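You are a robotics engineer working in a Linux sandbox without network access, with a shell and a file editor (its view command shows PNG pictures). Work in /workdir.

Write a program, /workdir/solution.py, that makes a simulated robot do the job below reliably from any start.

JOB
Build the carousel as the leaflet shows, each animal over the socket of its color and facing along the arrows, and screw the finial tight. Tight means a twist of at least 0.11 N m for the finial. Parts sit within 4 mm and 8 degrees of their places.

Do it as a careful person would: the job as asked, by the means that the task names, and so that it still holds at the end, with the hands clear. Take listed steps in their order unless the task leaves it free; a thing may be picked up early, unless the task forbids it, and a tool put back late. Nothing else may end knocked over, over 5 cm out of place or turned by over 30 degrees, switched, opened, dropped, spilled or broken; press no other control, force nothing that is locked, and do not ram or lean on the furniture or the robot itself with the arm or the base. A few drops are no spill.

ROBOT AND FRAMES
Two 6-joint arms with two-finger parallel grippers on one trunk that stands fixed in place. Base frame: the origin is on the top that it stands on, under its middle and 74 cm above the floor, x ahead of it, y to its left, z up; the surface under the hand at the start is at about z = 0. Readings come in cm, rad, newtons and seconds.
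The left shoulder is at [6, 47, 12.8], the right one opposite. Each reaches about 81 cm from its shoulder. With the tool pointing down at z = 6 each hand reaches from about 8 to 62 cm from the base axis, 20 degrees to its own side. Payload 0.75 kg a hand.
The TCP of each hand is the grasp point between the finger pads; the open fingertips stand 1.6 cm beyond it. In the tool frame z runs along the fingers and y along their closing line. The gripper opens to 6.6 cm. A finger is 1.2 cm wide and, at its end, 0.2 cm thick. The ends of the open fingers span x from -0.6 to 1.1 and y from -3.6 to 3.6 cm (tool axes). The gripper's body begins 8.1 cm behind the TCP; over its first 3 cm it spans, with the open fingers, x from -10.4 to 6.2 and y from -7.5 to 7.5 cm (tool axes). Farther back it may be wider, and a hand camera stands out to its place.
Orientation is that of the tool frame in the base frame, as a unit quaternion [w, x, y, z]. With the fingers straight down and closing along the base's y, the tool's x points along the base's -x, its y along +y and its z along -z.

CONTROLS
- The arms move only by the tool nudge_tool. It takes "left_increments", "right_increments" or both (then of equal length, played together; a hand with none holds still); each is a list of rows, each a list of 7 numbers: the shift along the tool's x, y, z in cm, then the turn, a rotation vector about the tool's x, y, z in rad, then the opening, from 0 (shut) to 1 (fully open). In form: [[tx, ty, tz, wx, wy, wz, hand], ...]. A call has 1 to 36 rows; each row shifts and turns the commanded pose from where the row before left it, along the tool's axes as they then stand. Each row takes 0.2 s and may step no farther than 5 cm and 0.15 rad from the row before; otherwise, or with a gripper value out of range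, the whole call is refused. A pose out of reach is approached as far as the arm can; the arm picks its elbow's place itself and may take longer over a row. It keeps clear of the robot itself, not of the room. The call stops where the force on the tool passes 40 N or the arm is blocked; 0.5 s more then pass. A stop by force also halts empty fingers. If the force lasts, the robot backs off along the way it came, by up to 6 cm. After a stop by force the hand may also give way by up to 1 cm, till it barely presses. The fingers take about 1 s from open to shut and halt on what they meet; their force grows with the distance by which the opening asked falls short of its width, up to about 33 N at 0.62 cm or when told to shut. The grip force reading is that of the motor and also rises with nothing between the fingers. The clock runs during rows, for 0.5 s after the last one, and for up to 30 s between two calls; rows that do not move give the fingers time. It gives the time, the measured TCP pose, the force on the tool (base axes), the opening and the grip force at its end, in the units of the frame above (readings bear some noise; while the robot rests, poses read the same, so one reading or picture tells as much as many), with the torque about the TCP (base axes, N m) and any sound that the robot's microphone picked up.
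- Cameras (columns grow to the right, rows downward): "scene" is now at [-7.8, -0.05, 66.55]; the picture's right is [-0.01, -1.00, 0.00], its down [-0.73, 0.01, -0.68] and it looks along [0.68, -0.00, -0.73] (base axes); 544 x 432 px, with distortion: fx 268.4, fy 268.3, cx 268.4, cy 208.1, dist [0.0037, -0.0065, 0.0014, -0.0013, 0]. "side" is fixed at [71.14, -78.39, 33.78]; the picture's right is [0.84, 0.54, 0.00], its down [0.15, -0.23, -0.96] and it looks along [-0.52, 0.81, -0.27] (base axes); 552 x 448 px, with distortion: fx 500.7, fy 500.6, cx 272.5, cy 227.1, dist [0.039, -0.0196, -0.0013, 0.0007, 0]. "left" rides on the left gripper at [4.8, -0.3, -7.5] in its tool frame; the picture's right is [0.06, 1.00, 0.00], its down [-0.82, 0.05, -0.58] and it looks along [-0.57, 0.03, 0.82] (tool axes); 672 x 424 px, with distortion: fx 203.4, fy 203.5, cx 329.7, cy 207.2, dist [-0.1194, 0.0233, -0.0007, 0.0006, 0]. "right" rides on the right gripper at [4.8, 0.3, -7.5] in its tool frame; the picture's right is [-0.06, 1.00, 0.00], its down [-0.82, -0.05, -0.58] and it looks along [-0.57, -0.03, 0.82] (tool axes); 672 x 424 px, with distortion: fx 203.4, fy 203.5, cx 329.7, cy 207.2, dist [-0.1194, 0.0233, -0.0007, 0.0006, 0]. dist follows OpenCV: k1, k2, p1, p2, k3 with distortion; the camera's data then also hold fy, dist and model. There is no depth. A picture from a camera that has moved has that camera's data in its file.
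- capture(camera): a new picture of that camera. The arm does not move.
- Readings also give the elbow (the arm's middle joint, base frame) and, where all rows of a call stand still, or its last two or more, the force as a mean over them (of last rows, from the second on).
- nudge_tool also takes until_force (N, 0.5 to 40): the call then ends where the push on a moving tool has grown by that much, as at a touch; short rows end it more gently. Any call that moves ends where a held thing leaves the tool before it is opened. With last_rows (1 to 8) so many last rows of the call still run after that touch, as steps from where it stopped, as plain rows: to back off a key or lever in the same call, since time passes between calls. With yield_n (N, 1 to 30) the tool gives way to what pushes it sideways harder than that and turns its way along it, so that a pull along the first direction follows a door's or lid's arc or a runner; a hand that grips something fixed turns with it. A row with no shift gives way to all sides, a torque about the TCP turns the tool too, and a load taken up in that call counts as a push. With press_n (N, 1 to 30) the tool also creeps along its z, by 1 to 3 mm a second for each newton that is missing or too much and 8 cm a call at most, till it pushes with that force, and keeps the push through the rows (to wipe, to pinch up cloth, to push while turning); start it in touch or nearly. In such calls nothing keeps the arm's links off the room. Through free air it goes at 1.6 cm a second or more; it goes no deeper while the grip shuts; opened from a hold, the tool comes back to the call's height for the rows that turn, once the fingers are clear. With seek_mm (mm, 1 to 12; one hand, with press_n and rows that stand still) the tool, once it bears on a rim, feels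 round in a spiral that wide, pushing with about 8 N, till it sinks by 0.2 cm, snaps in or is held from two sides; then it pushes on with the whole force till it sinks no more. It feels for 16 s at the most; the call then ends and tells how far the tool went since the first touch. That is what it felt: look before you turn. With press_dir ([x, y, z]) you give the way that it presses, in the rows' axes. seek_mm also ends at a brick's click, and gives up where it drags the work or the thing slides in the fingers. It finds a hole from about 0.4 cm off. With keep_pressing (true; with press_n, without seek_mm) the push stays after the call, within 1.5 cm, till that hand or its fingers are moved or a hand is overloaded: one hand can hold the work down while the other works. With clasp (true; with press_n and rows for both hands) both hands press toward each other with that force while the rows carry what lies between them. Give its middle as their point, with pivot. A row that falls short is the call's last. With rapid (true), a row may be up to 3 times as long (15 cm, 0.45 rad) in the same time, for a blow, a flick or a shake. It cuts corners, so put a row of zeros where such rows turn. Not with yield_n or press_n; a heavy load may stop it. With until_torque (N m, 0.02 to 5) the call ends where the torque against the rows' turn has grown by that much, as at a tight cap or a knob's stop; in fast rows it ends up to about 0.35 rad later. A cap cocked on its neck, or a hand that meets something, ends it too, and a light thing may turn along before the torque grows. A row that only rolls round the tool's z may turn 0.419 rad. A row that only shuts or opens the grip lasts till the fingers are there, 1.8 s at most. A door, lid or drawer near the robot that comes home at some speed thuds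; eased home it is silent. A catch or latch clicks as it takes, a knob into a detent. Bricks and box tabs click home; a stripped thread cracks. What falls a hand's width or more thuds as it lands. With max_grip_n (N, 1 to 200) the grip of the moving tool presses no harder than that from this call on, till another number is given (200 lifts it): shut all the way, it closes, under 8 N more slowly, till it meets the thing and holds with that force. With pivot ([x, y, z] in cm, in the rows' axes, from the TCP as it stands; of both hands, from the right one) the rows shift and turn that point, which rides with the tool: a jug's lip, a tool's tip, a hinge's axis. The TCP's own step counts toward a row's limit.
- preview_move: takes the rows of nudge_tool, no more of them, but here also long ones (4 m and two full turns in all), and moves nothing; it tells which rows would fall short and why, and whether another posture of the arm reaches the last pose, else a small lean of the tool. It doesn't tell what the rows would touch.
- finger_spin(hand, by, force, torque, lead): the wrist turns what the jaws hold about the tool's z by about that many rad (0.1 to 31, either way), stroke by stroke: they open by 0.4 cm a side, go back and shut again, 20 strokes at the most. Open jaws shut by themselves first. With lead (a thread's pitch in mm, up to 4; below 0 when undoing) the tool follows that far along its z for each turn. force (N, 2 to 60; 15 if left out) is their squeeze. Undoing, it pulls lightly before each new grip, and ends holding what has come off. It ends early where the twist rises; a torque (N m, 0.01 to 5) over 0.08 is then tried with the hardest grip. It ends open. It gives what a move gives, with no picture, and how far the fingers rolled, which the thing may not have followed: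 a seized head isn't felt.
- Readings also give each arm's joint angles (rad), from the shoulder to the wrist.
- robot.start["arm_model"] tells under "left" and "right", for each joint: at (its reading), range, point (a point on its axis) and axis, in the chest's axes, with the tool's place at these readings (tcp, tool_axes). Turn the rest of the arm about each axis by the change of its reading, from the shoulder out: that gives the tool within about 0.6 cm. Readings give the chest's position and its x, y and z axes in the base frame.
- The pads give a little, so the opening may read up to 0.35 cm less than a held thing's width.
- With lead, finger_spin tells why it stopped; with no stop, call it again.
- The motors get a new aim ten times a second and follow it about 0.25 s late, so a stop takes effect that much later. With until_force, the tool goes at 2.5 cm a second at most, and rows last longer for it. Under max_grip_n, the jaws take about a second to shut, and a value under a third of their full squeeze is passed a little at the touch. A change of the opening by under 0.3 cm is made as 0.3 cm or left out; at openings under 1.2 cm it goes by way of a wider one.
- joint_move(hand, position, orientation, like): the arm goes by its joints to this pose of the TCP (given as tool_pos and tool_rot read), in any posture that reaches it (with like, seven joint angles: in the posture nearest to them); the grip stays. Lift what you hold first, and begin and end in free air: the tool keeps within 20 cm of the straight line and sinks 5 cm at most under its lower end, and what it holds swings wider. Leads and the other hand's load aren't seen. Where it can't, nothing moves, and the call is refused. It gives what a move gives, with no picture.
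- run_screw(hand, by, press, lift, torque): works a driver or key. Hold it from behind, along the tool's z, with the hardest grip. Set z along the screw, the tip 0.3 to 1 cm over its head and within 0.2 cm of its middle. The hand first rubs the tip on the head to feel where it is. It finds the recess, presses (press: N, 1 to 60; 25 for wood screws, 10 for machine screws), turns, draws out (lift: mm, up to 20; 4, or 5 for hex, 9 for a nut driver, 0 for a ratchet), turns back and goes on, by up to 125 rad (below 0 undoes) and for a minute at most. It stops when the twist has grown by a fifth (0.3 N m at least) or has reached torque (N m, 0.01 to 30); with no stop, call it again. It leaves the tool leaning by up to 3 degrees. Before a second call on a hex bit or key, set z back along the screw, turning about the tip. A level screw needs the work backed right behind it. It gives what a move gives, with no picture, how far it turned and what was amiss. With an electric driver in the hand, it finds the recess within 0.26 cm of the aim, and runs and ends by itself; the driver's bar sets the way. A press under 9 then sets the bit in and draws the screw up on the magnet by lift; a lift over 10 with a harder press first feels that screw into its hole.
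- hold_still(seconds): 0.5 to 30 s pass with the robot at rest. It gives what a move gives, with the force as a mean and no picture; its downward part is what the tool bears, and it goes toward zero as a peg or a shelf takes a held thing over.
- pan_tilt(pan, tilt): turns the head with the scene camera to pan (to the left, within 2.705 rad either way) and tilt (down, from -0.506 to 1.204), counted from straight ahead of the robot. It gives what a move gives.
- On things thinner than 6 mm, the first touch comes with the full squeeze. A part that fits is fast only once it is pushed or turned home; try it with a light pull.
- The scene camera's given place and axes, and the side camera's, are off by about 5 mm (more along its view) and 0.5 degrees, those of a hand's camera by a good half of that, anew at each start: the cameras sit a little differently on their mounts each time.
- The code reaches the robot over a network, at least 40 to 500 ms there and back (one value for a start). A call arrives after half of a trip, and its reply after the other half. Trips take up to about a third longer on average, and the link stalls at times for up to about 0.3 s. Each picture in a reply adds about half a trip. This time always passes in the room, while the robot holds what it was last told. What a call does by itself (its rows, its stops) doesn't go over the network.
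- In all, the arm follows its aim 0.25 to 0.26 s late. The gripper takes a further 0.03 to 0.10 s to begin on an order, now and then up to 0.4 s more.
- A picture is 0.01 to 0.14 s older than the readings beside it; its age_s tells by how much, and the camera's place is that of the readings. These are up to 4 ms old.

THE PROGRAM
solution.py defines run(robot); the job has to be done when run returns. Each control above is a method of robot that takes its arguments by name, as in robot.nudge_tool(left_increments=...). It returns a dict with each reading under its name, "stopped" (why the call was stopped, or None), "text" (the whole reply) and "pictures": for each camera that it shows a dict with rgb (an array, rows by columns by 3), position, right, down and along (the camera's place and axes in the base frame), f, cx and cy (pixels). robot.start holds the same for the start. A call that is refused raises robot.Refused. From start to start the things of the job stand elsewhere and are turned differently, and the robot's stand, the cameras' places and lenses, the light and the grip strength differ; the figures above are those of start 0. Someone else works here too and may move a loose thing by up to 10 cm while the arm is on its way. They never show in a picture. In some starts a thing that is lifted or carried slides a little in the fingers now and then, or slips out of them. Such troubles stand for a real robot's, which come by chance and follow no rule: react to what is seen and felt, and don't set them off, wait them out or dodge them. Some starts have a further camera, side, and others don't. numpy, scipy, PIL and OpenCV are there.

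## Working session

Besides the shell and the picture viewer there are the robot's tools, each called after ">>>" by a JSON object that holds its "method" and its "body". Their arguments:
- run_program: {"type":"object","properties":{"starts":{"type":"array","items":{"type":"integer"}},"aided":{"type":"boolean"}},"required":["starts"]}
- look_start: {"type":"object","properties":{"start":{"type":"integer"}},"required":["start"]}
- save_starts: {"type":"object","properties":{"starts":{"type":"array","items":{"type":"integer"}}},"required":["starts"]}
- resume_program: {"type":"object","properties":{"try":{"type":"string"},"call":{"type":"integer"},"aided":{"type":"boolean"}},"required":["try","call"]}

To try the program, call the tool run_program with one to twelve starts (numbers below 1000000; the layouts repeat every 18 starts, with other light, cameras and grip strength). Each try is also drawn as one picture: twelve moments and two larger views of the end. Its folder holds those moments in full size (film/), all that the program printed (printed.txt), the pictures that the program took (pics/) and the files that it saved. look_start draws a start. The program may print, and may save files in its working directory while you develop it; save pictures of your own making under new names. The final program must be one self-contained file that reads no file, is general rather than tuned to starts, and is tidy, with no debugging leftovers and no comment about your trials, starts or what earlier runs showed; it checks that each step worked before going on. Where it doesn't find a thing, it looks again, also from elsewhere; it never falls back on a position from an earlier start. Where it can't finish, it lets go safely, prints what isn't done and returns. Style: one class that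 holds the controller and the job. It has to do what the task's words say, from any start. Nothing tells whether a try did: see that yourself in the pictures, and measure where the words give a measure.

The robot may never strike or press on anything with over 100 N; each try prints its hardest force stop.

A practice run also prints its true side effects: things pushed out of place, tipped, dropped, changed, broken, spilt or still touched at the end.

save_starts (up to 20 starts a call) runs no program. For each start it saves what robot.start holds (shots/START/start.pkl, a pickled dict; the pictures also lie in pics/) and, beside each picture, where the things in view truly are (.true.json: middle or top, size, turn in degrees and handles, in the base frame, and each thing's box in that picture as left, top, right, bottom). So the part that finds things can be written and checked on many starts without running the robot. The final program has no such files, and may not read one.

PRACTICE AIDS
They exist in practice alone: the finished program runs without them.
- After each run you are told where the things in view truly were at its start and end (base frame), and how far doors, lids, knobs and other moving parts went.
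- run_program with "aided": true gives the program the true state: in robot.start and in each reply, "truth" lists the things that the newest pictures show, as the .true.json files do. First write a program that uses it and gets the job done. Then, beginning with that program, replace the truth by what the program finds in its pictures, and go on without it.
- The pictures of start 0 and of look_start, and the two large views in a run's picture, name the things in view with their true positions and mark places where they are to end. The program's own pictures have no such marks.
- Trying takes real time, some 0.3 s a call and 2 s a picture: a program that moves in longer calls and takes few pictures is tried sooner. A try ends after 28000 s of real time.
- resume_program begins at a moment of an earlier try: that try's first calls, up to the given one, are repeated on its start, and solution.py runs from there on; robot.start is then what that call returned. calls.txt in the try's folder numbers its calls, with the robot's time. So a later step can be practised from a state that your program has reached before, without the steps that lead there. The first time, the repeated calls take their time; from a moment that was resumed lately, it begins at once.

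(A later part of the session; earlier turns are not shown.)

View /workdir/v/fin_040.png

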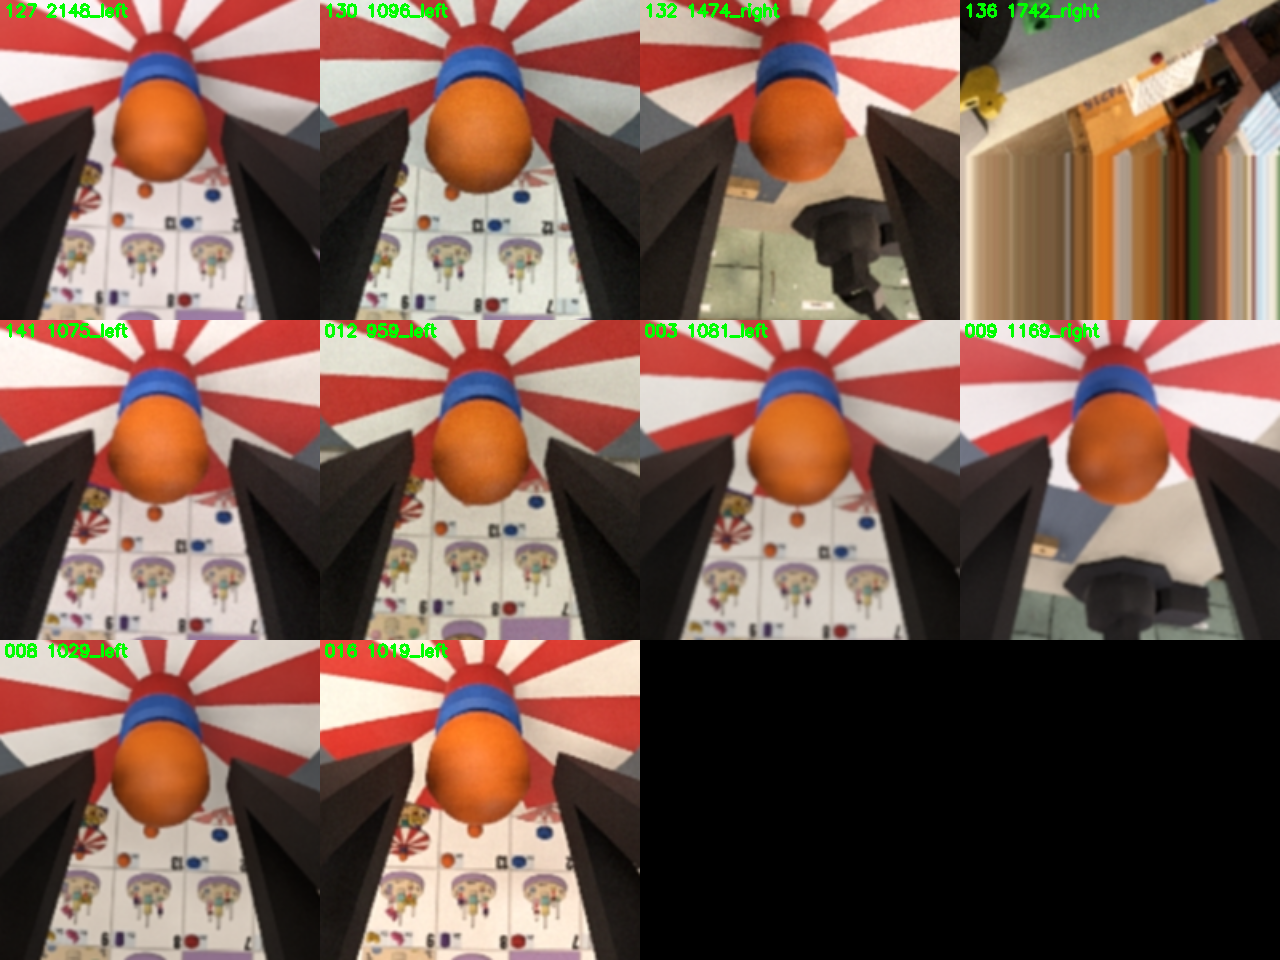

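View /workdir/v/end_040.png

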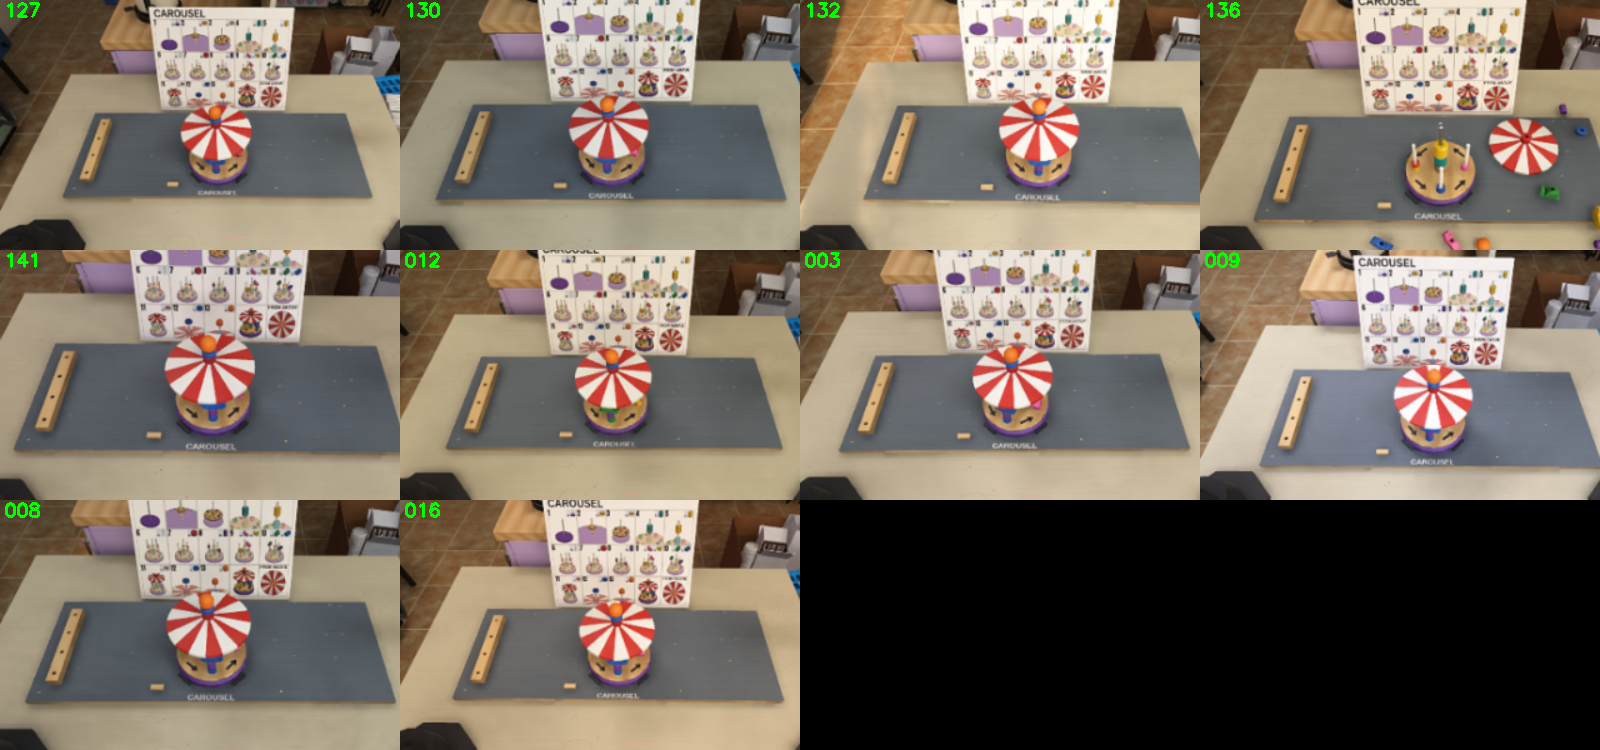

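View /workdir/v/snail.png

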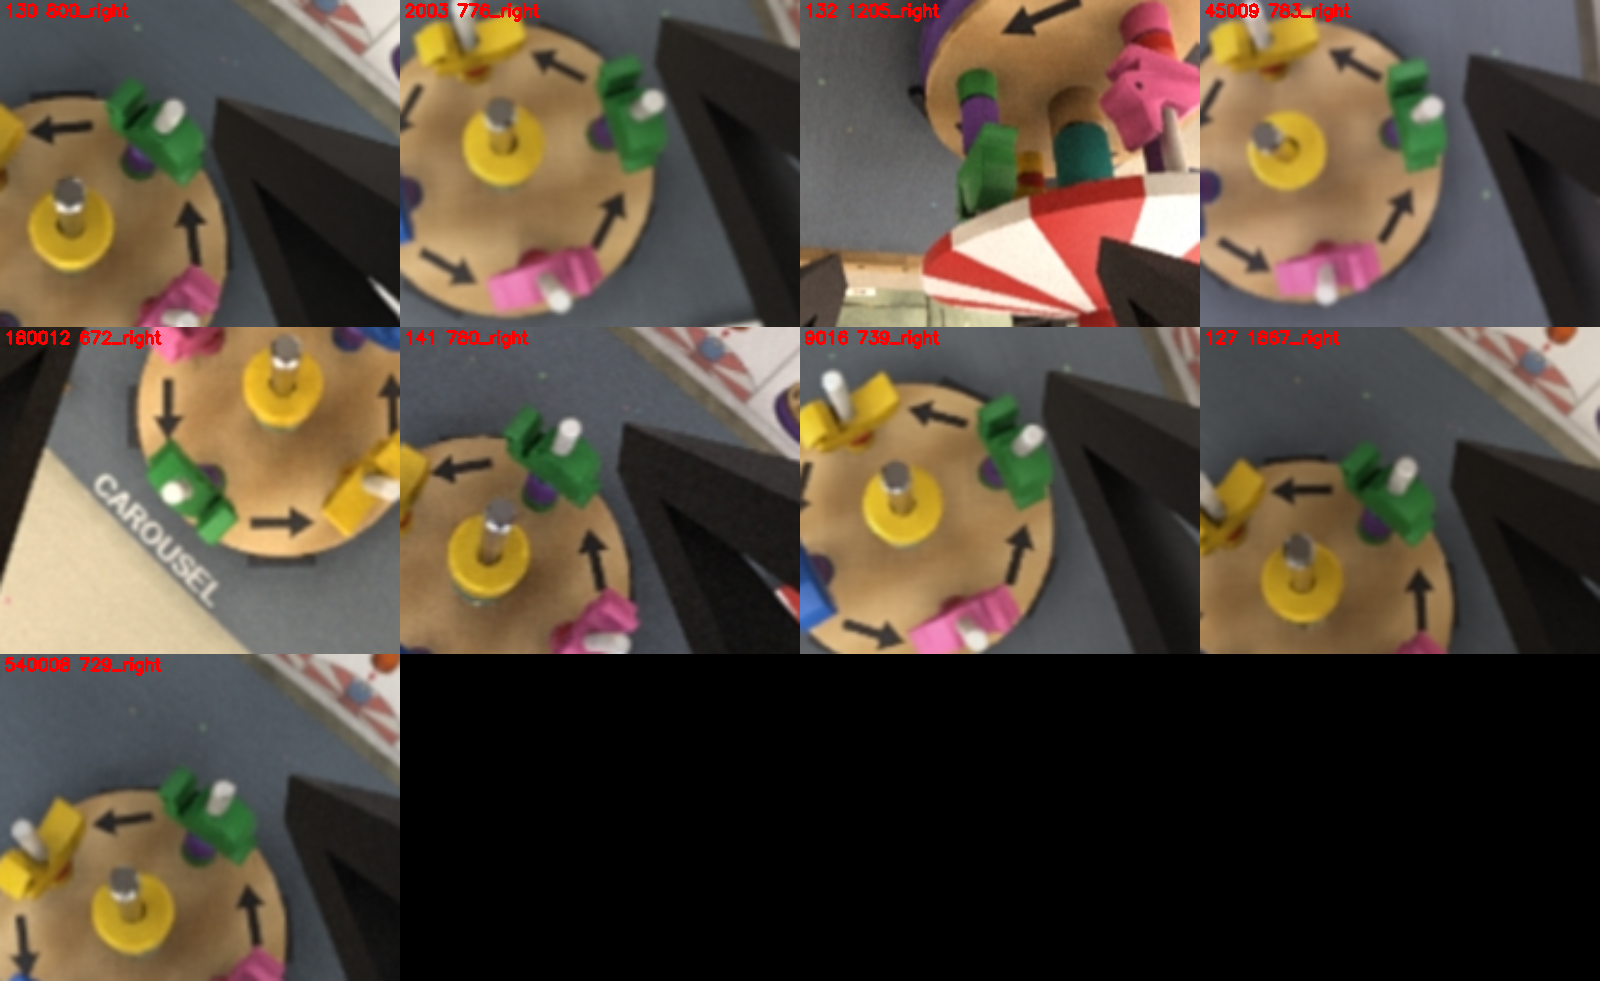

